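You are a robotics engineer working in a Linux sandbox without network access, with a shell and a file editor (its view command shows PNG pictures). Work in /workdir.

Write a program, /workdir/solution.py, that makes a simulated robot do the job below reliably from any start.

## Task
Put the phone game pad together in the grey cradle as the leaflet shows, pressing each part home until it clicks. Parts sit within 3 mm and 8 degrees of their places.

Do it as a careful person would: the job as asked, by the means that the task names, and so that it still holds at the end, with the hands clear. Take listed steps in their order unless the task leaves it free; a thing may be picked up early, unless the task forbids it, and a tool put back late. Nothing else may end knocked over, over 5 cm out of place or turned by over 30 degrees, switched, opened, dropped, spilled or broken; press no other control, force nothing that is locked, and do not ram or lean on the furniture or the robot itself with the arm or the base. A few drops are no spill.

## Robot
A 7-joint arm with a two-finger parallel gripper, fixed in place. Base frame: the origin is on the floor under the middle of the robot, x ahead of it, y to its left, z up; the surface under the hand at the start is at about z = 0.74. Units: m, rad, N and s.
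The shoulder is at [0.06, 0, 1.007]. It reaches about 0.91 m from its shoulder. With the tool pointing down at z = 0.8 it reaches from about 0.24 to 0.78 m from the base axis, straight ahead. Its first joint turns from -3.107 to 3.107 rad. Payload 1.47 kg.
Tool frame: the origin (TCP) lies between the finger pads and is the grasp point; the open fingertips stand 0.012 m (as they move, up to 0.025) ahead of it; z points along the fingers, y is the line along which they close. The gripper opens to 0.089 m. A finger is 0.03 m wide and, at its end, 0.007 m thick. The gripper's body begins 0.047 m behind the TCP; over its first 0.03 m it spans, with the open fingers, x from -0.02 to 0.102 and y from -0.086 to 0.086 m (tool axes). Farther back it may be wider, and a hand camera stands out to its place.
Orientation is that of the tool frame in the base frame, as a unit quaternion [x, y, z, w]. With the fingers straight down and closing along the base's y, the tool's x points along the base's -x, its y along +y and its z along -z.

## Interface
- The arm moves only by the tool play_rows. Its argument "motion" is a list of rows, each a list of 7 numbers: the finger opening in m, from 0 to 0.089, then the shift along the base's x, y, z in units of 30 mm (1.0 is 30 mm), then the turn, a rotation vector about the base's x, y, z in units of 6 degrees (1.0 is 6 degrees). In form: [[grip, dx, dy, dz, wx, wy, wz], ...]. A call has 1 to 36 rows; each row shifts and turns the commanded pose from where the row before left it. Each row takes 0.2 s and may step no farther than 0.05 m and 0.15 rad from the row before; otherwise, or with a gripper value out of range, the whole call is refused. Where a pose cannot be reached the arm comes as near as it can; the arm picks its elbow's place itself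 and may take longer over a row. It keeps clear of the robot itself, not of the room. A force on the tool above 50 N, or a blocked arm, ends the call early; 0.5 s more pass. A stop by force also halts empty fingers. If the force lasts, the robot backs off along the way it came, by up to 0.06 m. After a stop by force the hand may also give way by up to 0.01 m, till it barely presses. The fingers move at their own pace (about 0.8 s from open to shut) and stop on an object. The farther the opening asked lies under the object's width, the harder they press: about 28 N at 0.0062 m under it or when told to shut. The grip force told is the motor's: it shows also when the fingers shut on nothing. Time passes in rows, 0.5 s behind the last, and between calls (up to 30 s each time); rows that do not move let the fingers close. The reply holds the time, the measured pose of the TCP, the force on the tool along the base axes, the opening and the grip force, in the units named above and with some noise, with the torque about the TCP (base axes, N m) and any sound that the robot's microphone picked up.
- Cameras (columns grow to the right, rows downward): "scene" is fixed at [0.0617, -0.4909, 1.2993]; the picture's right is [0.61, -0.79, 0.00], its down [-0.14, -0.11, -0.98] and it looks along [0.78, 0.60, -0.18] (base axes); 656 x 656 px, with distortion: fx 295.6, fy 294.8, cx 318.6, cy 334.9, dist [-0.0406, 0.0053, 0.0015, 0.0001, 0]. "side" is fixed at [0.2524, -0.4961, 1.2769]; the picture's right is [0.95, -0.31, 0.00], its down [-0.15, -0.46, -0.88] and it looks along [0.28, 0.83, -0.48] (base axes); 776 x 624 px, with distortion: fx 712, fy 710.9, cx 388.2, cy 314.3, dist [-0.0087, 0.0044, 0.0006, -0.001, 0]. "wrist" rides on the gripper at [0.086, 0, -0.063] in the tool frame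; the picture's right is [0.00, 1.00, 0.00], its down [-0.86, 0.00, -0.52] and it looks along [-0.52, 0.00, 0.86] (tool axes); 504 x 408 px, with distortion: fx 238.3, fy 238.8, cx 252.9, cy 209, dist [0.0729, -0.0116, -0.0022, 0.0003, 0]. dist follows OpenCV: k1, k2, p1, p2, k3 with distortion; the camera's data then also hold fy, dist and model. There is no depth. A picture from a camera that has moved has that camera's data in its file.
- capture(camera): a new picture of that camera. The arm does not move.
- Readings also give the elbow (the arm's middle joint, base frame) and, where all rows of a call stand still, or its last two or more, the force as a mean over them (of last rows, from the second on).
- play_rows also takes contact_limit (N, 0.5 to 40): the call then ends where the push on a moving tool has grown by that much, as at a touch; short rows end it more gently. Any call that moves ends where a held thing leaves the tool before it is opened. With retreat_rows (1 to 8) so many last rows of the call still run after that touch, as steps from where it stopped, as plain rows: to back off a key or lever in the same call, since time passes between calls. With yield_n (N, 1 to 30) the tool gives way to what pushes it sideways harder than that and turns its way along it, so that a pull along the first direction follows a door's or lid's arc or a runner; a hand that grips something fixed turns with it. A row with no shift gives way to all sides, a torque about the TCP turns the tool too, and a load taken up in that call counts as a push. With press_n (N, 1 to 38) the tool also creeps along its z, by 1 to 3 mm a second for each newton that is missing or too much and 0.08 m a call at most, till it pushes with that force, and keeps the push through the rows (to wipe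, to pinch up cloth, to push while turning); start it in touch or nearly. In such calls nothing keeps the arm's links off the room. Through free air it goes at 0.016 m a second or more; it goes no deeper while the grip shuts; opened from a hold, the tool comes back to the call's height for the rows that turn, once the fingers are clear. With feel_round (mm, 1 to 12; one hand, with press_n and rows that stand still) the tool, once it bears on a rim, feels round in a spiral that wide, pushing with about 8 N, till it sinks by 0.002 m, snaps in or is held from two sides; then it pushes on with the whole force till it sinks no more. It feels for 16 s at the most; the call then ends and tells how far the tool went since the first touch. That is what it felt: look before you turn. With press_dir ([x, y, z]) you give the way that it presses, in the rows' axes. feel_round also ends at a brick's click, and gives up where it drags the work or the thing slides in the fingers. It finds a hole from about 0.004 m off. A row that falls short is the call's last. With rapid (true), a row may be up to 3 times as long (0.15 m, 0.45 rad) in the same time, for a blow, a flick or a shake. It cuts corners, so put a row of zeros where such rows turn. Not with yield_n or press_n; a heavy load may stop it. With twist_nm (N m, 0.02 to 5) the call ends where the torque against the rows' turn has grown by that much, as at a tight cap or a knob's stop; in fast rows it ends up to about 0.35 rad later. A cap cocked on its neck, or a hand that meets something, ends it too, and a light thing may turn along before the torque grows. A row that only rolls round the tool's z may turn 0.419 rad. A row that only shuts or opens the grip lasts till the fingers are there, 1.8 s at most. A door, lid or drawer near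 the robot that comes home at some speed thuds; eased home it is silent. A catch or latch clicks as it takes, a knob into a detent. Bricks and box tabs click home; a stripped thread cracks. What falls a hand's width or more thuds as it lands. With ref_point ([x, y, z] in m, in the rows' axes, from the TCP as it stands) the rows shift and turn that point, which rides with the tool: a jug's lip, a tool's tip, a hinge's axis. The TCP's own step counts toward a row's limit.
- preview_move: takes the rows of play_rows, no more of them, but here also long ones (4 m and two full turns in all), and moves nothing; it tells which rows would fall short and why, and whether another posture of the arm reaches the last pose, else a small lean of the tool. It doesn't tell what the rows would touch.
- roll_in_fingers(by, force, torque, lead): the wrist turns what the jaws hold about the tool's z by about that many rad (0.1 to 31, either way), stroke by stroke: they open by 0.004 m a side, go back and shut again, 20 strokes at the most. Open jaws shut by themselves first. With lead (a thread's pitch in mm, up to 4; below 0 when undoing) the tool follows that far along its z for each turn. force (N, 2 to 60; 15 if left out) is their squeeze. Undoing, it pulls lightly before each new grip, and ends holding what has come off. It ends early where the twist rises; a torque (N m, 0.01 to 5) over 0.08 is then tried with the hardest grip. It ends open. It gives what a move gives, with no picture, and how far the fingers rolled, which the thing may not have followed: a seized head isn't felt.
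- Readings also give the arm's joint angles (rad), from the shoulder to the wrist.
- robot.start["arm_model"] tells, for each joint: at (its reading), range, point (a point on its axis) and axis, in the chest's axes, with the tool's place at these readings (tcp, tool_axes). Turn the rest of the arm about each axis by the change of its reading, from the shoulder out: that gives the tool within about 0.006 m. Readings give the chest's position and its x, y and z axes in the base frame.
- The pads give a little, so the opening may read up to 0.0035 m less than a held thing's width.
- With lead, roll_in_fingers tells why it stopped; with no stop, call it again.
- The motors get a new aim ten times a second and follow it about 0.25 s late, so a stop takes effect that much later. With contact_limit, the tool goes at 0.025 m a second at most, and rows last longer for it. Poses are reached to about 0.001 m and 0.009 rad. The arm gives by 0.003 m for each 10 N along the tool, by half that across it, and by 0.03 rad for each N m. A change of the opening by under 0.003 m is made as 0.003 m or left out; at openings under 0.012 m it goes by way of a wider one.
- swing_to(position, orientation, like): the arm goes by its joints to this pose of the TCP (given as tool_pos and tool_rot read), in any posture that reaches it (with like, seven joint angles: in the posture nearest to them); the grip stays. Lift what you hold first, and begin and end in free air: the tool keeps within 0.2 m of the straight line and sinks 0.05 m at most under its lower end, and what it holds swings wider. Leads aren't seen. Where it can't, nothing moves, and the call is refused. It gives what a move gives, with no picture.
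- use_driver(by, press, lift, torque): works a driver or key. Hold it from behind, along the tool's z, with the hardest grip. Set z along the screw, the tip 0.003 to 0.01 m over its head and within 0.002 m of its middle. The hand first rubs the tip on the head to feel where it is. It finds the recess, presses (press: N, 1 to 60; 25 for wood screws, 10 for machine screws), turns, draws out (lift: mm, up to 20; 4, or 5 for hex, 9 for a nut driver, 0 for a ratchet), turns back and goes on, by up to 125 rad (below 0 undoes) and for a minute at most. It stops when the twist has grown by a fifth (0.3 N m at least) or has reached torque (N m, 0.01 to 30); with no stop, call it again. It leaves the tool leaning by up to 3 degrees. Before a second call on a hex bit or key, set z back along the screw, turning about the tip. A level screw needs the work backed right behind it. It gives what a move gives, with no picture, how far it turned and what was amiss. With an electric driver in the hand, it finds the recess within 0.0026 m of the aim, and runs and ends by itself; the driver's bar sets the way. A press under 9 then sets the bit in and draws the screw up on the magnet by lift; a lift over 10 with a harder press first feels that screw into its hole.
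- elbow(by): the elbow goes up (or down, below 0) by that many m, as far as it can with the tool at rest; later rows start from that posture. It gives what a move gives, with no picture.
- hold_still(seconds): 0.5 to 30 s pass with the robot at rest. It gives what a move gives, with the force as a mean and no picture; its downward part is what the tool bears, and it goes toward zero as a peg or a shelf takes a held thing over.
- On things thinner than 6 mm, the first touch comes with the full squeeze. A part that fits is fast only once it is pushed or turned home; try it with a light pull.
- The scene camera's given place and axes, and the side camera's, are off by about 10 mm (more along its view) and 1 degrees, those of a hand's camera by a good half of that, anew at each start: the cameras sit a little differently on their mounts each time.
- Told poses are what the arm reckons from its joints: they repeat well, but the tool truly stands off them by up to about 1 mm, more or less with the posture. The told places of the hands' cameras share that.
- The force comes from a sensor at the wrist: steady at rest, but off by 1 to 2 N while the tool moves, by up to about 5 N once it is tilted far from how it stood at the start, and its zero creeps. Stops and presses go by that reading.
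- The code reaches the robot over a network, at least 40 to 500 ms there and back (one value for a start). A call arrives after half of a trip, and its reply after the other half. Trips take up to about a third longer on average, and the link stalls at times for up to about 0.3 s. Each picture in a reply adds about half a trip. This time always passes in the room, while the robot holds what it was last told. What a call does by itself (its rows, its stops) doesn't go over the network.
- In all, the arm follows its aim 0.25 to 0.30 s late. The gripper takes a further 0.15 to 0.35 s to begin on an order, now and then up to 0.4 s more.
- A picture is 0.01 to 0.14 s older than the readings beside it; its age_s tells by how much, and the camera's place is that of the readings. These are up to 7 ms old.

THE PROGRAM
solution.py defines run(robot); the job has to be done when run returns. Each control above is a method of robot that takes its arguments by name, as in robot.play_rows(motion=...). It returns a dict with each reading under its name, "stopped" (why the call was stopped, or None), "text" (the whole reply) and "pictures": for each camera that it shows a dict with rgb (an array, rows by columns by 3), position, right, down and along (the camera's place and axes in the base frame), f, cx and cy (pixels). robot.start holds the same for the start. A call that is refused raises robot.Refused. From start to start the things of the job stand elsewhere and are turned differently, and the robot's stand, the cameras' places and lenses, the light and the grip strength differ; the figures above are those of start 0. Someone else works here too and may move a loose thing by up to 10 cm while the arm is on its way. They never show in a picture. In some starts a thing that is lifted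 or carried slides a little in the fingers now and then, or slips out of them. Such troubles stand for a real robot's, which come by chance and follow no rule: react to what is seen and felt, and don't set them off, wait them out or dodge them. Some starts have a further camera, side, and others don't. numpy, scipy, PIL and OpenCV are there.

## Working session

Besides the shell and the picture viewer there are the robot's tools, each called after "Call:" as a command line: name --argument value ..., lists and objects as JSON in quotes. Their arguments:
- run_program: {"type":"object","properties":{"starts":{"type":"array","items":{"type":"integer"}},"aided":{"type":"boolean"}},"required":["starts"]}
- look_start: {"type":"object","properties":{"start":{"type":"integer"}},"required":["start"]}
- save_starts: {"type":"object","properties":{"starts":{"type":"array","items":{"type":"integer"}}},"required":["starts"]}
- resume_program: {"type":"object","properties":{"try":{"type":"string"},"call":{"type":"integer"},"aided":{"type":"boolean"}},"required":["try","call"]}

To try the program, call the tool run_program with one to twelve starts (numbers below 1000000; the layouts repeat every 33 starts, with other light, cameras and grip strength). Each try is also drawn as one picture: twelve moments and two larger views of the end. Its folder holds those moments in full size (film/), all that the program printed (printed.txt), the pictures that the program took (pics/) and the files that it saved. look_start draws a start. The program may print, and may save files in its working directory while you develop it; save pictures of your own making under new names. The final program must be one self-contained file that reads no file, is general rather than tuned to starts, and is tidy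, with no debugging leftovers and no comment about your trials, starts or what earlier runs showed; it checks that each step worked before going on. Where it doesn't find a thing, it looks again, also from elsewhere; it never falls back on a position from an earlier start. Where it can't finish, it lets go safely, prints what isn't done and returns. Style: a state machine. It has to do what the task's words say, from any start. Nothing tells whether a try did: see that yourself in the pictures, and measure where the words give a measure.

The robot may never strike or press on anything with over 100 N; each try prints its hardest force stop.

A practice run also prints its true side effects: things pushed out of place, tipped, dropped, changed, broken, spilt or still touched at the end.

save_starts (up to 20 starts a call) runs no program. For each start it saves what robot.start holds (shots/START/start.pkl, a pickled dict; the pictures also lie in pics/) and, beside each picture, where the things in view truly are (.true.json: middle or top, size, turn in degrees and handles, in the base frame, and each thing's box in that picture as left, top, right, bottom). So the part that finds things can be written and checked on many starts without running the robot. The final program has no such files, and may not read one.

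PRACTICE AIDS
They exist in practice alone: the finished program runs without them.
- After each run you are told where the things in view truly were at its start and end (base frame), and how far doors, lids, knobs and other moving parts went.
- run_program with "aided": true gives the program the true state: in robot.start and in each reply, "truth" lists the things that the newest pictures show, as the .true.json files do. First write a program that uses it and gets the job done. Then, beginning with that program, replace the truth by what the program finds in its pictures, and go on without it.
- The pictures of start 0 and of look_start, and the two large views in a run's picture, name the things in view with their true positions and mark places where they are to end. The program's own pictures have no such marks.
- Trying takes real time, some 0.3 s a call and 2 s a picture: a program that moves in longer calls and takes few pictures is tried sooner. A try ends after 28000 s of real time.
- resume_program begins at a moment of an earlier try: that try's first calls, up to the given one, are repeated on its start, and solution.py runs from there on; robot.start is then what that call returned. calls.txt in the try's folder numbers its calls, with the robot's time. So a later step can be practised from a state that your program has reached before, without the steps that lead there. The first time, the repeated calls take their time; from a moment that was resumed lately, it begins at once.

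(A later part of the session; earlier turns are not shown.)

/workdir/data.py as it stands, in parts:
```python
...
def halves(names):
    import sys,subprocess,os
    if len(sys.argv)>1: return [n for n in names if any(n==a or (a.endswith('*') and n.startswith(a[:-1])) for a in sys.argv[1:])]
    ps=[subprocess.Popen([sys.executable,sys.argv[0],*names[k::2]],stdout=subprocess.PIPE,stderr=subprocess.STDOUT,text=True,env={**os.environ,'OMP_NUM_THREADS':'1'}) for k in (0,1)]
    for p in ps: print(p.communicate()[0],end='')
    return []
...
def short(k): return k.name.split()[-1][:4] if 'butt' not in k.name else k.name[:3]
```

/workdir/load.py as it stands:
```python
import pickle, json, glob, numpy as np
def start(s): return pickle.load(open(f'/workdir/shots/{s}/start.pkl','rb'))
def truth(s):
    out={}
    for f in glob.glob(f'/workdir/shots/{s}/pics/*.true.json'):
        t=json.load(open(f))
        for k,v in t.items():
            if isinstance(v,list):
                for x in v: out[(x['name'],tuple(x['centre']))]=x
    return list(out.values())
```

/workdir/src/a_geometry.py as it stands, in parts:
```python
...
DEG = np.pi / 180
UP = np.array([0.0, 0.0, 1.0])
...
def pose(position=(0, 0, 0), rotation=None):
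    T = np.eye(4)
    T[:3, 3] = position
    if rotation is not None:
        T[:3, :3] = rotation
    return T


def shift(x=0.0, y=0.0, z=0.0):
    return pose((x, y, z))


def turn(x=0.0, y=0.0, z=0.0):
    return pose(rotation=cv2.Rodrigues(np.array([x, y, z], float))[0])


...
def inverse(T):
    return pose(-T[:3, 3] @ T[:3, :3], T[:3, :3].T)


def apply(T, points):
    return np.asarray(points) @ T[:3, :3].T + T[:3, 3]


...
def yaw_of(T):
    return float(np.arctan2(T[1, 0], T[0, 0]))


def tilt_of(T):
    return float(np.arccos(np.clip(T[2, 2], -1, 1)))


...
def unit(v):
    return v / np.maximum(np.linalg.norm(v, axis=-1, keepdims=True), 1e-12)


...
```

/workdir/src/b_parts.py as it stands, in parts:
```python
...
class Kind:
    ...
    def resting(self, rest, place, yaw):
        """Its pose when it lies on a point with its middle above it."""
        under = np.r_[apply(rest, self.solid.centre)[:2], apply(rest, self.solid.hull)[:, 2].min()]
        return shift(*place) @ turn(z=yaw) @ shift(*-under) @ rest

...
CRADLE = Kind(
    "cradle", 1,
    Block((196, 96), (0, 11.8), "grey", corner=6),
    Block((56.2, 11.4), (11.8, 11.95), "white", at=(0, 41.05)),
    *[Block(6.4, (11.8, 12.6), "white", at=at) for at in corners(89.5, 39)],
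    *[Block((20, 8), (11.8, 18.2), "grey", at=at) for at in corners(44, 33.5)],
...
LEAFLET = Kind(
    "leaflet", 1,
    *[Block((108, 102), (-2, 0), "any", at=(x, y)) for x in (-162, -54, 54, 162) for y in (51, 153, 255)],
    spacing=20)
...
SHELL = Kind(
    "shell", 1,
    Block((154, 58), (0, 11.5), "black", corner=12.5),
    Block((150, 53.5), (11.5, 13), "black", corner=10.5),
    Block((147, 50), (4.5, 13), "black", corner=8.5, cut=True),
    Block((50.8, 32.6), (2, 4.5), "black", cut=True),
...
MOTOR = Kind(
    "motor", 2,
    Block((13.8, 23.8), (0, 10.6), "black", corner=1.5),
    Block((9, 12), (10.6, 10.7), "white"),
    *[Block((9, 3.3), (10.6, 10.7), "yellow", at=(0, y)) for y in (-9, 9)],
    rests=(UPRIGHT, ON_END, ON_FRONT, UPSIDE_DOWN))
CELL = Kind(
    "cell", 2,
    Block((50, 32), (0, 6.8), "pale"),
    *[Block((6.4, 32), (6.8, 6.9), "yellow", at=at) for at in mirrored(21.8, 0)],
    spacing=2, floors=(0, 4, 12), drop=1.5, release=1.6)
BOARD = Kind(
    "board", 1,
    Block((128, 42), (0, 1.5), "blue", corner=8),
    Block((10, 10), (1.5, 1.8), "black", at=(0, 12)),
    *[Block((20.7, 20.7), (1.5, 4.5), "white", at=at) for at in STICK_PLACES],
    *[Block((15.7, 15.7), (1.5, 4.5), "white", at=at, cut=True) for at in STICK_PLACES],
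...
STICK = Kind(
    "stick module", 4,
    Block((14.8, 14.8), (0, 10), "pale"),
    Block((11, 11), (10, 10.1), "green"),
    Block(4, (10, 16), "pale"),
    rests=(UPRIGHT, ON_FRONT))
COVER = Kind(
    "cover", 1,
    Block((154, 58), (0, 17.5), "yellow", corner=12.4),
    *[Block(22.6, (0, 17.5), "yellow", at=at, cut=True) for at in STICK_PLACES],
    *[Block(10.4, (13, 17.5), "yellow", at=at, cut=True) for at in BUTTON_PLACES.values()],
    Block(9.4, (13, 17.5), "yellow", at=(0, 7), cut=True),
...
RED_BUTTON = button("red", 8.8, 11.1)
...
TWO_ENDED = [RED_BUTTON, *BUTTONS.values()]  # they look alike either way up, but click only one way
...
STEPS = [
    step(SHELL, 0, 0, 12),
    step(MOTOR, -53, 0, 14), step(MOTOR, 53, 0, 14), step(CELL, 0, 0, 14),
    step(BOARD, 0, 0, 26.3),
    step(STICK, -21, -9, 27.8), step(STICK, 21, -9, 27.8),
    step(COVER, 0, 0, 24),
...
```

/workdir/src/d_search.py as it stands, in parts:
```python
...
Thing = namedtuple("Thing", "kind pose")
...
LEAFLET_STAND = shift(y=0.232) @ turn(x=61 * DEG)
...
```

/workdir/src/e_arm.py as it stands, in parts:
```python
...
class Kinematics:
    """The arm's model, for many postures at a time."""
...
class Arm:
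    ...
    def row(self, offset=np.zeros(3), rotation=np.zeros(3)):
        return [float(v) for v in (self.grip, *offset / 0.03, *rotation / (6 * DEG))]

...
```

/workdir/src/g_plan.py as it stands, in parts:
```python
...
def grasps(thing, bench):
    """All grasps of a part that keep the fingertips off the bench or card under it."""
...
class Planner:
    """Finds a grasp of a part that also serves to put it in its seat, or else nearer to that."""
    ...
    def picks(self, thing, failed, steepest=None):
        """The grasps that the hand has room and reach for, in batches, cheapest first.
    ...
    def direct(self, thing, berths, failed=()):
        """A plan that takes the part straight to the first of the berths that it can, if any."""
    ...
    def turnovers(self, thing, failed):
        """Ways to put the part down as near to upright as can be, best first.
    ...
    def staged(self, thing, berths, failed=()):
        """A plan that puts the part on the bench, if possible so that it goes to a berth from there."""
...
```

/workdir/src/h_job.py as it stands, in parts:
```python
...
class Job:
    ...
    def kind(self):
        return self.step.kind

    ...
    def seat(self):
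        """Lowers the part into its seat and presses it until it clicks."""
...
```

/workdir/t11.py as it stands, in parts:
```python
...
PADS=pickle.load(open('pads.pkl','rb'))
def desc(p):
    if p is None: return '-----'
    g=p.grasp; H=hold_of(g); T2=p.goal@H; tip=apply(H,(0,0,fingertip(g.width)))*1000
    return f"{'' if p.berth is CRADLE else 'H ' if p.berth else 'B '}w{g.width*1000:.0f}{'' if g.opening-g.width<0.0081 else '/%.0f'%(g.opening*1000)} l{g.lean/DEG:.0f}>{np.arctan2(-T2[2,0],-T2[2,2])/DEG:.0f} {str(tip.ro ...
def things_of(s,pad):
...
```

```bash
cd /workdir; cat src/d_search.py; cat t14.py; cat t33.py; cat t36.py
```

```text
# ---------------------------------------------------------------- finding parts by their paints

# The looks of each paint relative to the cradle's grey: warmth, greenness and log brightness,
# and their spreads along the hue, across the hue and in brightness
PAINTS = {
    "mat": [(-0.42, 0.0, -0.4, 0.1, 0.03, 0.3)],
    "wood": [(0.48, 0.08, 0.35, 0.085, 0.03, 0.33), (0.72, 0.12, -0.2, 0.14, 0.035, 0.35)],
    "black": [(0.02, 0.0, -0.9, 0.11, 0.04, 0.45), (0.25, 0.04, -1.3, 0.15, 0.05, 0.45),
              (0.0, 0.0, -0.15, 0.08, 0.03, 0.25)],
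    "white": [(0.09, 0.01, 0.6, 0.09, 0.025, 0.3)],
    "blue": [(-1.1, -0.06, -0.3, 0.22, 0.05, 0.35)],
    "green": [(-0.23, 0.48, -0.2, 0.18, 0.1, 0.4)],
    "teal": [(-0.8, 0.5, -0.5, 0.3, 0.13, 0.6)],
    "purple": [(-0.2, -0.55, -0.4, 0.2, 0.12, 0.7)],
    "red": [(1.35, -0.5, -0.5, 0.38, 0.12, 0.6), (0.65, -0.2, 0.3, 0.2, 0.07, 0.3)],
    "orange": [(1.55, 0.08, -0.3, 0.35, 0.09, 0.6), (0.85, 0.0, 0.5, 0.2, 0.05, 0.25)],
    "yellow": [(1.3, 0.42, 0.2, 0.3, 0.07, 0.4), (0.6, 0.18, 0.75, 0.15, 0.04, 0.3)],
}
# Surfaces that look like any of several paints; pale ones may also take on the tint of the bench
BLENDS = {"pale": ("white",), "grey": ("black", "white"), "any": tuple(PAINTS)}

Thing = namedtuple("Thing", "kind pose")
Match = namedtuple("Match", "pose amount share")


def middle(thing):
    return apply(thing.pose, thing.kind.solid.centre)


def solids(things):
    return [(thing.kind.solid, thing.pose) for thing in things]


def cradle_grey(views, pad):
    plate = apply(pad, grid(np.linspace(-0.07, 0.07, 15), np.linspace(-0.025, 0.025, 6), 0.012))
    return np.nanmedian([sample(view.rgb, view.project(plate), (np.nan,) * 3) for view in views], (0, 1, 2))


def tones_of(rgb, grey):
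    red, green, blue = np.log(rgb / grey + 0.12).astype(np.float32).transpose(2, 0, 1)
    return np.array([red - blue, green - (red + blue) / 2, (red + green + blue) / 3])


def log_likelihood(offsets, spreads):
    squares = sum((offset / spread) ** 2 for offset, spread in zip(offsets, spreads))
    return -4.5 * np.log1p(squares / 6) - float(np.log(np.prod(spreads)))


def paint_likelihood(tones, look):
    cos, sin = unit(np.array(look[:2] if np.hypot(*look[:2]) > 0.2 else [1, 0.17])).tolist()
    warmth, greenness, light = (tone - value for tone, value in zip(tones, look))
    return log_likelihood((cos * warmth + sin * greenness, cos * greenness - sin * warmth, light), look[3:])


class Evidence:
    """Where a view speaks for (1) or against (-1) each paint, beyond what known things explain."""

    def __init__(self, view, grey, known=()):
        self.view = view
        tones = tones_of(cv2.GaussianBlur(view.rgb, None, 0.6), grey)
        odds = {paint: np.max([paint_likelihood(tones, look) for look in looks], 0)
                for paint, looks in PAINTS.items()}
        around = tones_of(cv2.medianBlur(view.rgb.astype(np.uint8), 61), grey)
        gloss = log_likelihood(tones - around, (0.06, 0.025, 0.15)) - 99 * (np.abs(around[0] - 0.33) > 0.15)
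        bench = np.max([odds.pop("mat"), odds.pop("wood"), gloss], 0).astype(np.float32)
        likeliest = np.max(list(odds.values()), 0)
        self.bench = np.tanh((bench - likeliest) / 3)
        self.images = {paint: np.tanh(np.minimum(odds[paint] - bench, 1.2 * (odds[paint] - likeliest) + 5) / 3)
                       for paint in odds}
        self.images["pale"] = np.maximum(self.images["white"], -0.5 * (1 - self.bench))
        self.images["grey"] = np.maximum(self.images["white"], self.images["black"])
        self.images["any"] = np.zeros_like(bench)
        self.open = np.ones_like(bench)
        for solid, T in view.covers + solids(known):
            self.explain(solid, T)

    def explain(self, solid, T):
        """Takes the pixels of a known thing out: they count only for paints that it has not."""
        mask = np.zeros(self.bench.shape, np.uint8)
        for block in solid.blocks:
            if not block.cut:
                outline = cv2.convexHull(self.view.project(apply(T, block.vertices)).round().astype(np.int32))
                cv2.fillConvexPoly(mask, outline, 1)
                cv2.polylines(mask, [outline], True, 1, 3)
        mask = mask > 0
        own = {"black"}.union(*[BLENDS.get(block.paint, [block.paint]) for block in solid.blocks])
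        self.open[mask] = 0
        for paint, image in self.images.items():
            image[mask] = 0 if own & set(BLENDS.get(paint, [paint])) else np.maximum(image[mask], 0)

    def weigh(self, solid, T, offsets, fineness):
        """The area of a solid's image, and for each offset the evidence in it less that round it."""
        eye = apply(inverse(T), self.view.eye)
        sight = solid.centre - eye
        spans = solid.hull - solid.centre
        spans -= np.outer(spans @ unit(sight), unit(sight))
        across = np.linalg.svd(spans, full_matrices=False)[2][:2]
        low = (spans @ across.T).min(0) * 1.1 - 3 * MM
        size = (spans @ across.T).max(0) * 1.1 + 3 * MM - low
        cell = np.sqrt(np.prod(size)) / fineness
        fan = grid(*[start + np.arange(cell / 2, length, cell) for start, length in zip(low, size)])
        rays = unit(sight + fan[..., :2].reshape(-1, 2) @ across)
        depth, block = solid.cast(eye, rays)
        inside = block >= 0
        points = apply(T, eye + rays * np.where(inside, depth, np.linalg.norm(sight))[:, None])
        pixels = self.view.project(points)
        flow = (self.view.project(points + MM * np.eye(3)[:, None]) - pixels) / MM
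        pixels = pixels + np.tensordot(offsets, flow, 1)
        total = -np.maximum(0, sample(self.images[solid.paints[0]], pixels[:, ~inside])).sum(1)
        for paint in set(solid.paints[block[inside]]):
            image = self.images[paint]
            if len(set(solid.paints[:-1])) > 1:
                image = cv2.addWeighted(image, 0.5, cv2.dilate(image, None), 0.5, 0)
            total += sample(image, pixels[:, solid.paints[block] == paint]).sum(1)
        return inside.sum() * cell ** 2, total * cell ** 2


def best_match(solid, poses, evidences, offsets=np.zeros((1, 3)), fineness=18):
    """The pose and offset with the most evidence; `share` is its part of what there could be."""
    best = None
    for T in poses:
        areas, amounts = zip(*[evidence.weigh(solid, T, offsets, fineness) for evidence in evidences])
        amount = np.mean(amounts, 0)
        if best is None or amount.max() > best.amount:
            best = Match(shift(*offsets[amount.argmax()]) @ T, amount.max(), amount.max() / np.mean(areas))
    return best


def square(span, count, heights=(0,)):
    steps = np.linspace(-span, span, count)
    return np.vstack([grid(steps, steps, z).reshape(-1, 3) for z in heights])


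def yaw_step(kind):
    return (10 if kind.solid.radius > 0.02 else 20) * DEG


def search(kind, rest, place, evidences, span):
    """The best way for a part to lie in one resting pose within a span of a place."""
    solid, floor, step = kind.solid, kind.floors.mean(), yaw_step(kind)
    count = 2 * int(span / max(1.5 * MM, solid.radius / 20)) + 3
    found = best_match(solid, [kind.resting(rest, place + floor * UP, yaw) for yaw in kind.yaws(rest, step)],
                       evidences, square(span, count)).pose
    return best_match(solid, [about_middle(solid, found, turn(z=k * step / 3)) for k in range(-2, 3)],
                      evidences, square(4 * span / count, 9, kind.floors - floor), fineness=26)


SEARCH_PITCH = 2 * MM


def spots(kind, evidences, terrain, count):
    """The points of the terrain where the kind's paints stand out most, and how exact they are."""
    solid, cell = kind.solid, SEARCH_PITCH
    narrow, long = np.sort(np.abs(apply(kind.rests[0], solid.high - solid.low)[:2]))
    ground = terrain + (kind.floors.mean() + 8 * MM) * UP
    pixels = [evidence.view.project(ground) for evidence in evidences]
    weights = [(0.25 / np.linalg.norm(ground - evidence.view.eye, axis=2)) ** 4 for evidence in evidences]
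    seen = np.maximum(0.7, sum(w * sample(e.open, p) for e, p, w in zip(evidences, pixels, weights)))
    flanks = [np.round(long / cell * np.array([np.cos(a), np.sin(a)])).astype(int) for a in np.arange(12) * 15 * DEG]
    heat = 0
    for paint in set(solid.paints[:-1]):
        total = sum(w * sample(e.images[paint].clip(0), p) for e, p, w in zip(evidences, pixels, weights))
        level = cv2.GaussianBlur(total / seen, None, (narrow + long) / cell / 7)
        line = np.max([np.minimum(np.roll(level, way, (0, 1)), np.roll(level, -way, (0, 1))) for way in flanks], 0)
        heat += np.maximum(0, level - line) ** 0.7
    places = []
    for _ in range(count):
        row, column = np.unravel_index(heat.argmax(), heat.shape)
        places.append(terrain[row, column])
        cv2.circle(heat, (int(column), int(row)), int(long * 0.7 / cell), -1, -1)
    return places, 0.3 * long - 0.1 * narrow + 2 * MM


def clearest(evidences, point, count):
    """The views that show a point best."""
    def badness(evidence):
        view = evidence.view
        hidden = not view.shows(view.project(point), 20) or view.hides(point[None])[0]
        return np.linalg.norm(point - view.eye) + hidden
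    ranked = sorted(evidences, key=badness)[:count]
    return ranked[:1] + [evidence for evidence in ranked[1:] if badness(evidence) < 1]


def find(kind, evidences, terrain, doubts=()):
    """The likeliest pose of a part on a grid of points; at `doubts` it was sought in vain."""
    places, span = spots(kind, evidences, terrain, (3 if kind.solid.radius > 0.025 else 6) + len(doubts))
    rated = []
    for rest, prior in zip(kind.rests, (1, 0.4, 0.3, 0.3)):
        for place in places:
            match = search(kind, rest, place, clearest(evidences, place, 3), span)
            centre = apply(match.pose, kind.solid.centre)
            trust = 0.4 ** sum(np.linalg.norm((centre - doubt)[:2]) < kind.solid.radius + 5 * MM for doubt in doubts)
            trust *= np.linalg.norm(terrain[..., :2] - centre[:2], axis=2).min() < SEARCH_PITCH
            rated.append((prior * trust * match.amount * abs(match.share), trust, match))
        _, trust, best = max(rated, key=lambda entry: entry[0])
        if trust * best.share > 0.3:
            break
    return best


LEAFLET_STAND = shift(y=0.232) @ turn(x=61 * DEG)


def find_leaflet(evidences, pad):
    """The leaflet leans behind the mat, where the bench does not show."""
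    xs = np.arange(-0.36, 0.36, 2 * MM)
    stand = pad @ LEAFLET_STAND
    strip = apply(stand, grid(xs, np.arange(0.01, 0.05, 2 * MM)))
    pixels = [evidence.view.project(strip) for evidence in evidences]
    covered = sum(sample(-evidence.bench, p) for evidence, p in zip(evidences, pixels))
    seen = sum(evidence.view.shows(p) for evidence, p in zip(evidences, pixels))
    x = xs[np.convolve((covered / np.maximum(seen, 1)).mean(0), np.ones(215), "same").argmax()]
    return Thing(LEAFLET, stand @ shift(x))


CARD = 4 * MM  # a part may lie with one edge on a card this thick


def likely_poses(kind, rest, place, evidences, covers):
    """A few ways for a part to lie near a place in one resting pose, by its paints and its edges."""
    solid, floor, step = kind.solid, kind.floors.mean(), yaw_step(kind)
    offsets = square(4 * MM + solid.radius / 5, 11, kind.floors - floor)
    matches = [best_match(solid, [kind.resting(rest, place + floor * UP, yaw)], evidences, offsets)
               for yaw in kind.yaws(rest, step)]
    across = spread(min(9 * MM, 2 * MM + solid.radius / 4), 0.9 * MM)
    yaws = spread(0.6 * step * (len(matches) > 1), 0.9 * MM / solid.radius)
    found = []
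    for match in sorted(matches, key=lambda match: -match.amount)[:1 + round(0.3 / solid.radius)]:
        heights = kind.floors + place[2] - apply(match.pose, solid.hull)[:, 2].min()
        steps = combinations(across, across, heights, 0, 0, yaws)
        for T, share in scan(solid, match.pose, [evidence.view for evidence in evidences], steps, covers, 2):
            found.append(Fit(T, 1.5 * share + best_match(solid, [T], evidences, fineness=30).share))
    return [entry.pose for entry in sorted(found, key=lambda entry: -entry.support)[:3]]


def merit(solid, found, evidences):
    """How well a fit explains the edges and the paints of close views."""
    return found.support + best_match(solid, [found.pose], evidences, fineness=60).share


def refine(kind, place, evidences, covers):
    """The pose of a part that lies near a place, from close views, and its merit."""
    solid, views = kind.solid, [evidence.view for evidence in evidences]

    def rated(T, tilt, handicap):
        found = fit(solid, T, views, [2 * MM] * 3 + [tilt, tilt, 0.05 if kind.turns or tilt_of(T) > 1 else LOCKED],
                    covers=covers)
        return Fit(found.pose, merit(solid, found, evidences) - handicap)

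    flat = []
    for rest, handicap in zip(kind.rests, (0, 0.08, 0.12, 0.12)):
        found = [rated(T, LOCKED, handicap) for T in likely_poses(kind, rest, place, evidences, covers)]
        flat.append(max(found, key=lambda f: f.support))
    best = max(flat, key=lambda f: f.support)
    slope = CARD / np.linalg.norm(solid.hull[:, :2], axis=1).max() / 2
    starts = [(flat[0].pose, 0.1)] + [(best.pose, 0.2)] * (best is not flat[0])
    for (start, handicap), way in itertools.product(starts, np.arange(6) * 60 * DEG):
        found = rated(about_middle(solid, start, turn(*1.3 * slope * np.array([np.cos(way), np.sin(way)]))),
                      slope, handicap)
        if found.support > best.support and np.linalg.norm(rotation_between(start, found.pose)[:2]) > 0.75 * slope:
            best = found
    return Fit(settle(kind, best.pose, views, place[2], covers), best.support)


def level_sigma(kind, T, spread):
    """The freedom of a part that can only slide and turn on what it lies on."""
    return [spread, spread, LOCKED, LOCKED, LOCKED, 0.03 if kind.turns or tilt_of(T) > 1 else LOCKED]


def settle(kind, T, views, bench, covers):
    """Fits a part anew at the height of the floor that it seems to lie on."""
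    heights = apply(T, kind.solid.hull)[:, 2] - bench
    drop = min(kind.floors - heights.min(), key=abs)
    if abs(drop) > 1.5 * MM:
        return T
    return fit(kind.solid, shift(z=drop) @ T, views, level_sigma(kind, T, MM), reaches=(2, 1.5), covers=covers).pose


def examine(kind, guess, views, covers):
    """The pose of a part that lies on the assembly near a guess, by its edges alone."""
    solid = kind.solid
    far, near, tilts = spread(7 * MM, 0.9 * MM), spread(MM, MM), spread(min(0.25, 5 * MM / solid.radius), 1.3 * MM / solid.radius)
    sigma = [2 * MM] * 3 + [0.05, 0.05, 0.05 if kind.turns else LOCKED]
    found = []
    for T, _ in scan(solid, guess, views, combinations(far, far, far, 0, 0, 0), covers, 3):
        T = scan(solid, T, views, combinations(near, near, near, tilts, tilts, tilts if kind.turns else 0), covers)[0].pose
        found.append(fit(solid, T, views, sigma, covers=covers))
    return max(found + [fit(solid, guess, views, sigma, covers=covers)], key=lambda entry: entry.support)


def find_carried(kind, expected, view, askew):
    """The pose of a part in the jaws, which may have turned as they shut and slid down since."""
    solid, closing = kind.solid, view.tool[:3, 1]
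    if askew:
        near, yaws = spread(4 * MM, MM), np.linspace(0.1, -1.1, 45) * askew
        expected = scan(solid, expected, [view], combinations(near, near, 0, 0, 0, yaws))[0].pose
    still = fit(solid, expected, [view], level_sigma(kind, expected, 0.5 * MM))
    swing = 0.25 * (solid.radius > 0.035)
    axes = np.c_[np.cross(closing, UP), closing, UP]
    steps = combinations(0, 0, np.arange(-11, 4, 0.5) * MM, 0, spread(swing, MM / solid.radius), 0)
    guess = scan(solid, expected, [view], (steps.reshape(-1, 3) @ axes.T).reshape(-1, 6))[0].pose
    slid = fit(solid, guess, [view], [0.1 * MM, 0.3 * MM, 2 * MM, LOCKED, LOCKED + swing / 10, 0.01],
               pose(apply(guess, solid.centre), axes))
    shoved = np.linalg.norm(apply(still.pose, solid.centre) - apply(expected, solid.centre)) > 1.3 * MM
    return slid if slid.support > still.support * (0.9 if shoved else 1.35) else still


def track_holder(guess, view, covers):
    """The clip holder near where it was; its card slides on the mat."""
    for span in (0.024, 4 * MM):
        steps = combinations(spread(span, MM), spread(span, MM), 0, 0, 0, spread(0.2, 0.04))
        guess = scan(HOLDER.solid, guess, [view], steps, covers)[0].pose
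    return fit(HOLDER.solid, guess, [view], level_sigma(HOLDER, guess, MM), covers=covers)


def find_holder(cell, evidences):
    """The clip holder, if it shows on either side of the cell, whose card it shares."""
    guesses = [cell.pose @ turn(z=way) @ shift(x * MM, -0.0685, -0.008) for way in (0, np.pi) for x in (5, 9, 13)]
    found = max((fit(HOLDER.solid, T, [evidence.view for evidence in clearest(evidences, T[:3, 3], 2)],
                     level_sigma(HOLDER, T, 3 * MM), reaches=(4, 3, 2)) for T in guesses),
                key=lambda found: found.support)
    return [Thing(HOLDER, found.pose)] if found.support > 0.6 else []
exec(open('data.py').read())
import time
_spots=spots; _search=search
def spots(*a,**k):
    global PL; r=_spots(*a,**k); PL=r[0]; return r
def search(*a,**k):
    m=_search(*a,**k); MS.append(m); return m
for name in halves(survey_names()):
    d=survey_set(name); pad=d['pad']; t0=time.time()
    E=[Evidence(v,d['grey'],[Thing(CRADLE,pad)]+d['seated']) for v in d['views']]
    TER=Relief(pad,[Thing(CRADLE,pad)]+d['seated']).drop(apply(pad,BENCH_AREA)); last=find_leaflet(E,pad); row=[]; things=[last]
    for k in sorted([s.kind for s in STEPS[len(d['seated']):]],key=SEARCH_ORDER.index):
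        for e in E: e.explain(last.kind.solid,last.pose)
        MS=[]; m=find(k,E,TER); last=Thing(k,m.pose); things.append(last)
        c=[t for t in d['truth'] if TRUTHKIND.get(t['name']) is k]; x=''
        if c:
            off=lambda p:min(np.linalg.norm(p[:2]-t['centre'][:2]) for t in c)
            t=min(c,key=lambda t:np.linalg.norm(middle(last)-t['centre'])); D=off(middle(last))*1000
            rank=min([i for i,p in enumerate(PL) if np.linalg.norm(p[:2]-t['centre'][:2])<k.solid.radius]+[99])
            false=max([q.share for q in MS if off(apply(q.pose,k.solid.centre))>k.solid.radius]+[-1])
            x=(f'/{false:.2f}' if false>m.share-0.25 else '')+(f' r{rank}' if rank>1 else '')+('' if D<4 else f' D{D:.0f}')+('' if abs(tilt_of(m.pose)/DEG-t['tilt'])<25 else f" T{tilt_of(m.pose)/DEG:.0f}/{t['tilt']:.0f}")
        if x or m.share<0.35: row.append(f'{k.name.split()[-1][:4] if "butt" not in k.name else k.name[:3]} {m.share:.2f}{x}')
    print(name,round(time.time()-t0),'|'.join(row),flush=True)
"""clip chains for all layouts"""
exec(open('t11.py').read().split("only=[")[0])
for s in map(int,halves([str(k) for k in range(33) if k!=5])):
    pad=PADS[s]; pad=shift(*pad[:2,3],0.74)@turn(z=yaw_of(pad)); K=Kinematics(start(s))
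    cell=[t for t in things_of(s,pad) if t.kind is CELL][0]; c=cell.pose if np.cos(yaw_of(cell.pose)-yaw_of(pad))>0 else cell.pose@turn(z=np.pi)
    H=Thing(HOLDER,c@shift(0.009,-0.0685,-0.008)@turn(z=-3.5*DEG))
    others=[Thing(CRADLE,pad),H,Thing(LEAFLET,pad@LEAFLET_STAND)]+[Thing(x.kind,pad@x.seat) for x in STEPS[:-1]]
    P=Planner(K,pad,others); rng=np.random.default_rng(s); th=Thing(CLIP,CLIP.resting(ON_FRONT,apply(pad,(rng.uniform(-0.3,0.2),-0.14,0)),rng.uniform(0,6.3))); row=[]
    for k in range(4):
        t0=time.process_time(); B=[Thing(CRADLE,pad@STEPS[-1].seat)]+[H]*(tilt_of(th.pose)>1); p=P.direct(th,B) or P.staged(th,B)
        row.append(f'{desc(p)} {time.process_time()-t0:.0f}s')
        if p is None or p.berth is CRADLE: break
        th=Thing(CLIP,p.goal)
    print(s,' | '.join(row),flush=True)
exec(open('/workdir/data.py').read())
exec(open('t11.py').read().split("only=[")[0])
log,sn,st=runviews('021_start68'); K=Kinematics(st)
seen=[]
for n,name,_ in sn:
    if name=='pick':
        J=snapat(sn,n)
        if J.kind is RED_BUTTON:
            seen.append(n)
            if len(seen)>3: break
            P=Planner(K,J.pad,J.others); th=J.part; L=inverse(J.pad)@th.pose
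            print(n,(L[:3,3]*1000).round(1),L[:3,2].round(2),desc(P.direct(th,J.berths)),'|',desc(P.staged(th,J.berths)))
```

```bash
cd /workdir; cat t11.py; cat data.py | head -70; cat par.sh
```

```text
exec(open('data.py').read())
from load import start,truth
import time,sys
PADS=pickle.load(open('pads.pkl','rb'))
def desc(p):
    if p is None: return '-----'
    g=p.grasp; H=hold_of(g); T2=p.goal@H; tip=apply(H,(0,0,fingertip(g.width)))*1000
    return f"{'' if p.berth is CRADLE else 'H ' if p.berth else 'B '}w{g.width*1000:.0f}{'' if g.opening-g.width<0.0081 else '/%.0f'%(g.opening*1000)} l{g.lean/DEG:.0f}>{np.arctan2(-T2[2,0],-T2[2,2])/DEG:.0f} {str(tip.round().astype(int)).replace('  ',' ')}"
def things_of(s,pad):
    out=[]
    for t in truth(s):
        k=TRUTHKIND.get(t['name'])
        if k is None: continue
        rest=UPRIGHT if t['tilt']<45 else ON_FRONT
        if any(o.kind is k and np.linalg.norm(middle(o)[:2]-t['centre'][:2])<0.004 for o in out): continue
        out.append(Thing(k,k.resting(rest,(*t['centre'][:2],t['foot_top_z'][0]-0.74+pad[2,3]),t['yaw']*DEG)))
    return out
only=[a for a in sys.argv[1:] if not a.isdigit()]
for s in [int(a) for a in sys.argv[1:] if a.isdigit()]:
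    pad=PADS[s]; pad=shift(*pad[:2,3],0.74)@turn(z=yaw_of(pad)); K=Kinematics(start(s))
    things=things_of(s,pad)+[Thing(CRADLE,pad),Thing(LEAFLET,pad@shift(y=0.232)@turn(x=61*DEG))]
    row=[]
    for stp in STEPS:
        th=[t for t in things if t.kind is stp.kind]
        if th and (distance(th[0].pose,pad)>0.08):
            th=th[0]; things=[t for t in things if t is not th]; t0=time.time()
            if not only or stp.kind.name[:5] in only:
                P=Planner(K,pad,things); B=[Thing(CRADLE,pad@stp.seat)]; p=P.direct(th,B) or P.staged(th,B)
                row.append(f'{stp.kind.name[:5]} {desc(p)} {time.time()-t0:.0f}s')
        things.append(Thing(stp.kind,pad@stp.seat))
    print(s,' | '.join(row),flush=True)
"""dev: datasets of e4"""
exec(open('/workdir/dev.py').read())
import glob
STARTS=[9,21,2,16,24,26,31,7,1,3,22,12]
def dataset(s):
    f=sorted(glob.glob(f'/workdir/runs/01[12]_start{s}/log.pkl'))[-1]
    log,info,start=pickle.load(open(f,'rb')); return log,info,start
def mkview(e,mount=np.eye(4)):
    tag,pic,tool,op,tr=e[:5]; v=View(pic); v.tool=tool; v.pose=tool@CAMERA_IN_TOOL@mount; v.covers=[(fingers(op),tool)]; v.tag=tag; v.truth=tr; return v
CAL=pickle.load(open('/workdir/calib.pkl','rb'))
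TRUTHKIND={'pad shell':SHELL,'rumble motor':MOTOR,'pouch cell':CELL,'pad circuit board':BOARD,'stick module':STICK,'pad cover':COVER,'steering key':KEY,'thumb cap':CAP,'red button':RED_BUTTON,**{k+' button':v for k,v in BUTTONS.items()}}
def views_of(s):
    log,info,st=dataset(s); mount,pad,_=CAL[s]; return [mkview(e,mount) for e in log],pad,st
def survey_set(name):
    d=pickle.load(open(f'/workdir/sv/{name}.pkl','rb')); V=[]
    for e in d['views']:
        v=View.__new__(View); v.__dict__.update(e); v.rgb=v.rgb.astype(np.float32); v.covers=[(fingers(WIDEST),v.tool)]; V.append(v)
    d['views']=V; d['seated']=[Thing(KINDS[n],T) for n,T in d['seated']]; return d
def survey_names(): return sorted(f.split('/')[-1][:-4] for f in glob.glob('/workdir/sv/*.pkl'))
def halves(names):
    import sys,subprocess,os
    if len(sys.argv)>1: return [n for n in names if any(n==a or (a.endswith('*') and n.startswith(a[:-1])) for a in sys.argv[1:])]
    ps=[subprocess.Popen([sys.executable,sys.argv[0],*names[k::2]],stdout=subprocess.PIPE,stderr=subprocess.STDOUT,text=True,env={**os.environ,'OMP_NUM_THREADS':'1'}) for k in (0,1)]
    for p in ps: print(p.communicate()[0],end='')
    return []
def close_set(name):
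    out=pickle.load(open(f'/workdir/cv/{name}.pkl','rb'))
    for d in out:
        V=[]
        for e in d['views']:
            v=View.__new__(View); v.__dict__.update(e); v.rgb=v.rgb.astype(np.float32); v.covers=[(fingers(WIDEST),v.tool)]; V.append(v)
        d['views']=V; d['kind']=KINDS[d['kind']]; d['others']=[Thing(KINDS[n],T) for n,T in d['others']]
    return out
def close_names(): return sorted(f.split('/')[-1][:-4] for f in glob.glob('/workdir/cv/*.pkl') if len(pickle.load(open(f,'rb'))))
def short(k): return k.name.split()[-1][:4] if 'butt' not in k.name else k.name[:3]
#!/bin/bash
export OMP_NUM_THREADS=1
python $1 9 21 2 16 24 26 > /tmp/o1 2>&1 &
python $1 31 7 1 3 22 12; wait; cat /tmp/o1
```

```bash
cd /workdir; cat > t41.py <<'E'
"""flipped buttons in their seats: chains"""
exec(open('t11.py').read().split("only=[")[0])
for s in map(int,halves(['2','9','21','22'])):
    pad=PADS[s]; pad=shift(*pad[:2,3],0.74)@turn(z=yaw_of(pad)); K=Kinematics(start(s))
    for i,stp in enumerate(STEPS):
        if stp.kind not in TWO_ENDED: continue
        others=[Thing(CRADLE,pad),Thing(LEAFLET,pad@LEAFLET_STAND)]+[Thing(x.kind,pad@x.seat) for x in STEPS[:i]]
        P=Planner(K,pad,others); th=Thing(stp.kind,shift(z=0.002)@pad@stp.seat@stp.kind.flip); row=[]
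        for k in range(5):
            t0=time.process_time(); B=[Thing(CRADLE,pad@stp.seat)]; p=P.direct(th,B) or P.staged(th,B)
            row.append(f'{desc(p)} t{tilt_of(p.goal)/DEG if p else 0:.0f} {time.process_time()-t0:.0f}s')
            if p is None or p.berth is CRADLE: break
            t=tilt_of(p.goal); ax=np.cross(UP,p.goal[:3,2]); ax=unit(ax) if np.linalg.norm(ax)>1e-6 else np.array([1.,0,0])
            goalt=np.round(t/(np.pi/2))*np.pi/2
            R=turn(*(goalt-t)*ax)@pose(rotation=p.goal[:3,:3])
            c=apply(p.goal,stp.kind.solid.centre)
            th=Thing(stp.kind,stp.kind.resting(R,(c[0],c[1],pad[2,3]),0))
        print(s,short(stp.kind),' | '.join(row),flush=True)
E
OMP_NUM_THREADS=1 timeout 500 python t41.py
```

```text
2 red B w9 l0>-62 [10 0 6] t118 21s | B w9 l0>-62 [-3 0 18] t28 3s | w9 l0>-0 [0 0 6] t0 2s
2 ora B w10 l0>-62 [10 0 6] t118 27s | B w10 l0>-62 [-4 0 18] t28 2s | w10 l0>-0 [0 0 6] t0 1s
2 tea B w10 l0>-62 [10 0 6] t118 22s | B w10 l0>-62 [-4 0 18] t28 2s | w10 l0>-0 [0 0 6] t0 1s
2 whi B w10 l0>-62 [10 0 6] t118 17s | B w10 l0>-62 [-4 0 18] t28 2s | w10 l0>-0 [0 0 6] t0 1s
2 pur B w10 l0>-62 [10 0 6] t118 10s | B w10 l0>-62 [-4 0 18] t28 3s | w10 l0>-0 [0 0 6] t0 1s
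21 red B w9 l0>-62 [10 0 6] t118 22s | B w9 l0>-62 [-3 0 18] t28 3s | w9 l0>0 [0 0 6] t0 2s
21 ora B w10 l0>-62 [10 0 6] t118 29s | B w10 l0>-62 [-4 0 18] t28 3s | w10 l0>-0 [0 0 6] t0 1s
21 tea B w10 l0>-62 [10 0 6] t118 26s | B w10 l0>-62 [-4 0 18] t28 2s | w10 l0>0 [0 0 6] t0 1s
21 whi B w10 l0>-62 [10 0 6] t118 19s | B w10 l0>-62 [-4 0 18] t28 3s | w10 l0>0 [0 0 6] t0 2s
21 pur B w10 l0>-62 [10 0 6] t118 11s | B w10 l0>-62 [-4 0 18] t28 3s | w10 l0>0 [0 0 6] t0 1s
9 red B w9 l0>-62 [10 0 6] t118 27s | B w9 l0>-62 [-3 0 18] t28 3s | w9 l0>-0 [0 0 6] t0 2s
9 ora B w10 l0>-62 [10 0 6] t118 33s | B w10 l0>-62 [-4 0 18] t28 3s | w10 l0>-0 [0 0 6] t0 2s
9 tea B w10 l0>-62 [10 0 6] t118 26s | B w10 l0>-62 [-4 0 18] t28 3s | w10 l0>-0 [0 0 6] t0 1s
9 whi B w10 l0>-62 [10 0 6] t118 20s | B w10 l0>-62 [-4 0 18] t28 3s | w10 l0>-0 [0 0 6] t0 2s
9 pur B w10 l0>-62 [10 0 6] t118 13s | B w10 l0>-62 [-4 0 18] t28 3s | w10 l0>-0 [0 0 6] t0 2s
22 red B w9 l0>-62 [10 0 6] t118 19s | B w9 l0>-62 [-4 0 18] t28 2s | w9 l0>-0 [0 0 6] t0 1s
22 ora B w10 l0>-62 [10 0 6] t118 19s | B w10 l0>-62 [-4 0 18] t28 3s | w10 l0>-0 [0 0 6] t0 1s
22 tea B w10 l0>-62 [10 0 6] t118 21s | B w10 l0>-62 [-4 0 18] t28 2s | w10 l0>-0 [0 0 6] t0 1s
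22 whi B w10 l0>-62 [10 0 6] t118 13s | B w10 l0>-62 [-4 0 18] t28 2s | w10 l0>-0 [0 0 6] t0 1s
22 pur B w10 l0>-62 [10 0 6] t118 10s | B w10 l0>-62 [-4 0 18] t28 3s | w10 l0>-0 [0 0 6] t0 1s
```

```bash
cd /workdir; cat ed.py; export OMP_NUM_THREADS=1; (timeout 280 python t33.py 0 9 21 22 2 24 > /tmp/o33 2>&1 &) ; timeout 280 python t11.py 2 9 7 8 24; sleep 1; cat /tmp/o33
```

```text
def sub(f,a,b,n=1):
    f='/workdir/src/'+f if '/' not in f else f
    s=open(f).read(); assert s.count(a)>=1,(f,a); assert n==0 or s.count(a)==1,('many',a); open(f,'w').write(s.replace(a,b))
def between(f,a,b,new):
    f='/workdir/src/'+f if '/' not in f else f
    s=open(f).read(); i=s.index(a); j=s.index(b,i) if b else len(s); open(f,'w').write(s[:i]+new+s[j:])
2 shell w58 l0>0 [0 0 2] 2s | motor w24 l25>25 [-11  0 11] 1s | motor w24 l25>25 [-11  0 11] 1s | cell w32 l0>0 [0 0 3] 1s | board w42 l0>0 [25 0 -5] 1s | stick w15 l0>0 [0 7 4] 1s | stick w15 l0>0 [0 0 4] 1s | cover w58 l0>0 [-1 0 8] 3s | red b ----- 0s | steer w24 l0>0 [0 0 6] 1s | orang w10 l0>0 [0 0 6] 1s | teal  w10 l0>0 [0 0 6] 1s | white w10 l0>0 [0 0 6] 1s | purpl w10 l0>0 [0 0 6] 1s | thumb w19 l0>0 [0 0 9] 1s | thumb w19 l0>0 [0 0 9] 1s
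9 shell w58 l-12>-12 [-4 0 4] 2s | motor w24 l-25>-25 [-11  0 11] 1s | motor w24 l-25>-25 [-11  0 11] 1s | cell w32 l0>0 [0 0 3] 1s | board w42 l-57>-57 [46 0 8] 1s | stick w15 l0>0 [ 0 -3 4] 1s | stick w15 l0>0 [0 0 4] 1s | cover w58 l0>0 [1 0 8] 4s | red b w9 l0>0 [0 0 6] 1s | steer w24 l0>0 [-13  0  6] 0s | orang w10 l0>0 [0 0 6] 1s | teal  w10 l0>0 [0 0 6] 2s | white B w12 l-12>-12 [10 0 6] 2s | purpl w10 l-25>-25 [-11  0 13] 2s | thumb B w19 l-45>-45 [-11  0 19] 3s | thumb w19 l0>0 [0 0 9] 1s
7 shell w58 l0>0 [0 0 2] 2s | motor w24 l25>25 [-11  0 11] 1s | motor B w14 l25>-62 [ 0 -1 14] 4s | cell w32 l0>0 [0 0 3] 1s | board w42/60 l-25>-25 [-9 0 2] 1s | stick w15 l0>0 [0 0 4] 1s | stick w15 l0>0 [0 0 4] 1s | cover w58 l0>0 [1 0 8] 4s | red b w9 l0>0 [0 0 6] 2s | steer w24 l0>0 [0 0 6] 1s | orang w10 l0>0 [0 0 6] 2s | teal  w10 l0>0 [0 0 6] 1s | white w10 l0>0 [7 0 6] 1s | purpl w10 l0>0 [0 0 6] 1s | thumb w19 l0>0 [0 0 9] 1s | thumb w19 l0>0 [ 0 0 12] 1s
8 shell w58 l0>0 [0 0 5] 2s | motor w24 l25>25 [11 0 11] 1s | motor w24 l-25>-25 [11 0 11] 1s | cell w32 l0>0 [0 0 3] 1s | board w42 l33>33 [41 0 3] 1s | stick w15 l0>0 [15 0 4] 0s | stick w15 l0>0 [0 0 4] 1s | cover w58 l0>0 [-1 0 8] 3s | red b w9 l0>0 [0 0 6] 2s | steer w24 l25>25 [ 0 -6 12] 1s | teal  w10 l0>0 [0 0 6] 2s | white w10 l0>0 [0 0 6] 2s | thumb w19 l0>0 [0 0 9] 2s | thumb w19 l0>0 [0 0 9] 2s
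24 shell w58 l0>0 [0 0 2] 3s | motor w24 l25>25 [11 0 11] 1s | motor w24 l-25>-25 [11 0 11] 1s | cell w32 l0>0 [0 0 3] 3s | board w42 l25>25 [9 0 2] 1s | stick w15 l0>0 [0 0 4] 2s | stick w15 l0>0 [0 0 4] 2s | cover w58 l0>0 [1 0 8] 3s | red b w9 l0>0 [0 0 6] 1s | steer w24 l0>0 [0 0 6] 1s | orang B w12 l0>0 [ 0 -3 6] 2s | teal  w10 l0>0 [0 0 6] 1s | white w10 l0>0 [0 0 6] 1s | purpl w10 l0>0 [0 0 6] 1s | thumb w19 l0>0 [0 0 9] 1s | thumb w19 l-25>-25 [-9 0 15] 1s
0 B w30 l0>0 [ 0 -6 45] 8s | H w30 l-57>33 [ 0 4 32] 1s | w30 l0>0 [ 0 0 78] 3s
2 w30 l-57>33 [ 0 4 32] 0s
9 B w30 l0>0 [ 0 -6 45] 9s | H w30 l-57>33 [ 0 4 32] 1s | w30 l0>0 [ 0 0 78] 4s
21 B w30 l0>0 [ 0 -6 45] 9s | H w30 l-57>33 [ 0 4 32] 1s | w30 l0>0 [ 0 0 78] 3s
22 H w30 l-57>33 [ 0 4 32] 0s | w30 l0>0 [ 0 0 78] 3s
24 w30 l-57>33 [ 0 4 32] 0s
```

```bash
cd /workdir; cat > t42.py <<'E'
exec(open('t11.py').read().split("only=[")[0])
s=2
pad=PADS[s]; pad=shift(*pad[:2,3],0.74)@turn(z=yaw_of(pad)); K=Kinematics(start(s))
things=things_of(s,pad)+[Thing(CRADLE,pad),Thing(LEAFLET,pad@shift(y=0.232)@turn(x=61*DEG))]
for t in truth(s):
    if 'red' in t['name']: print(t)
for t in things:
    L=inverse(pad)@t.pose; print(t.kind.name,(L[:3,3]*1000).round(1),L[:3,2].round(2))
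th=[t for t in things if t.kind is RED_BUTTON][0]
others=[t for t in things if t.kind not in (SHELL,MOTOR,CELL,BOARD,STICK,COVER,RED_BUTTON)]+[Thing(x.kind,pad@x.seat) for x in STEPS[:8]]
P=Planner(K,pad,others)
g=grasps(th,pad[2,3]); print(len(g),set(zip(g.width.round(4),(g.lean/DEG).round())))
for b in P.picks(th,()): print(len(b),set(zip(b.width.round(4),(b.lean/DEG).round())))
print(len(P.turnovers(th,())))
E
OMP_NUM_THREADS=1 python t42.py; grep -n "red button" -A6 runs/022_start134/trace.txt | grep -E "at |refine" | head
```

```text
{'name': 'red button', 'centre': [0.487, 0.208, 0.744], 'size': [0.009, 0.009, 0.011], 'yaw': -134.0, 'tilt': 90, 'foot_top_z': [0.738, 0.751]}
shell [ -1.6 162.4   4. ] [0. 0. 1.]
cell [268.1  39.7  12. ] [0. 0. 1.]
motor [ 269.6 -132.3    0. ] [0. 0. 1.]
motor [ -45.4 -143.5    0. ] [0. 0. 1.]
board [-176.6  165.9   12. ] [0. 0. 1.]
stick module [ 80.8 -64.8   0. ] [0. 0. 1.]
stick module [51.2 80.3  0. ] [0. 0. 1.]
cover [245.5 180.7   4. ] [0. 0. 1.]
steering key [-191.9   43.9    4. ] [0. 0. 1.]
red button [-84.3 -58.4   2.5] [-0.7  -0.72  0.  ]
orange button [-280.1  -22.9    4. ] [0. 0. 1.]
teal button [-354.    16.3    0. ] [0. 0. 1.]
purple button [ -6.2 -89.6   0. ] [0. 0. 1.]
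white button [-75.2 -83.4   0. ] [0. 0. 1.]
thumb cap [-140.4 -131.2    0. ] [0. 0. 1.]
thumb cap [-328.4 -139.7    0. ] [0. 0. 1.]
cradle [0. 0. 0.] [0. 0. 1.]
leaflet [  0. 232.   0.] [ 0.   -0.87  0.48]
1042 {(np.float64(0.0089), np.float64(0.0)), (np.float64(0.0111), np.float64(-12.0)), (np.float64(0.0111), np.float64(33.0)), (np.float64(0.0111), np.float64(-57.0)), (np.float64(0.0111), np.float64(-25.0)), (np.float64(0.0111), np.float64(0.0)), (np.float64(0.0111), np.float64(-45.0)), (np.float64(0.0111), np.float64(-33.0)), (np.float64(0.0111), np.float64(-62.0)), (np.float64(0.0111), np.float64(12.0)), (np.float64(0.0111), np.float64(25.0))}
0
29-[68 t181]     refine [ -2.5 161.7   4.7] y-3.0 t0.1 1.54
246-[284 t630]     refine [-84.4 -59.1   4.4] y-42.6 t90.0 1.4
248-[284 t630]   at [-84.4 -59.1   4.4] y-42.4 t90.0 plan BENCH [-360.  -245.5    4.5] y180.0 t90.0 w9/17 l-45>-45 [15.6 10.2  5.5] cpu6
260-[299 t662]     refine [-84.6 -53.2   4. ] y90.1 t0.1 -0.27
275-[334 t740]     refine [-112.2  -47.3    4.6] y-20.6 t90.0 1.54
277-[334 t740]   at [-112.2  -47.2    4.4] y-20.2 t90.0 plan BENCH [ 362.6 -180.     1.7] y-0.0 t28.0 w9/17 l0>-62 [-3.5  0.  18. ] cpu7
287-[345 t766]     refine [-112.5  -47.5    4.5] y-19.4 t90.0 1.54
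289-[345 t766]   at [-112.4  -47.5    4.4] y-19.8 t90.0 plan BENCH [-300.  -204.5    4.5] y-0.0 t90.0 w9/17 l0>-0 [-5.   1.   5.5] cpu6
304-[363 t799]     refine [-300.2 -204.4    3.7] y-2.0 t90.0 1.65
306-[363 t799]   at [-300.4 -204.7    4.2] y-1.3 t90.0 plan BENCH [ 362.6 -180.     1.7] y-0.0 t28.0 w9/17 l0>-62 [-3.5  0.  18. ] cpu8
```

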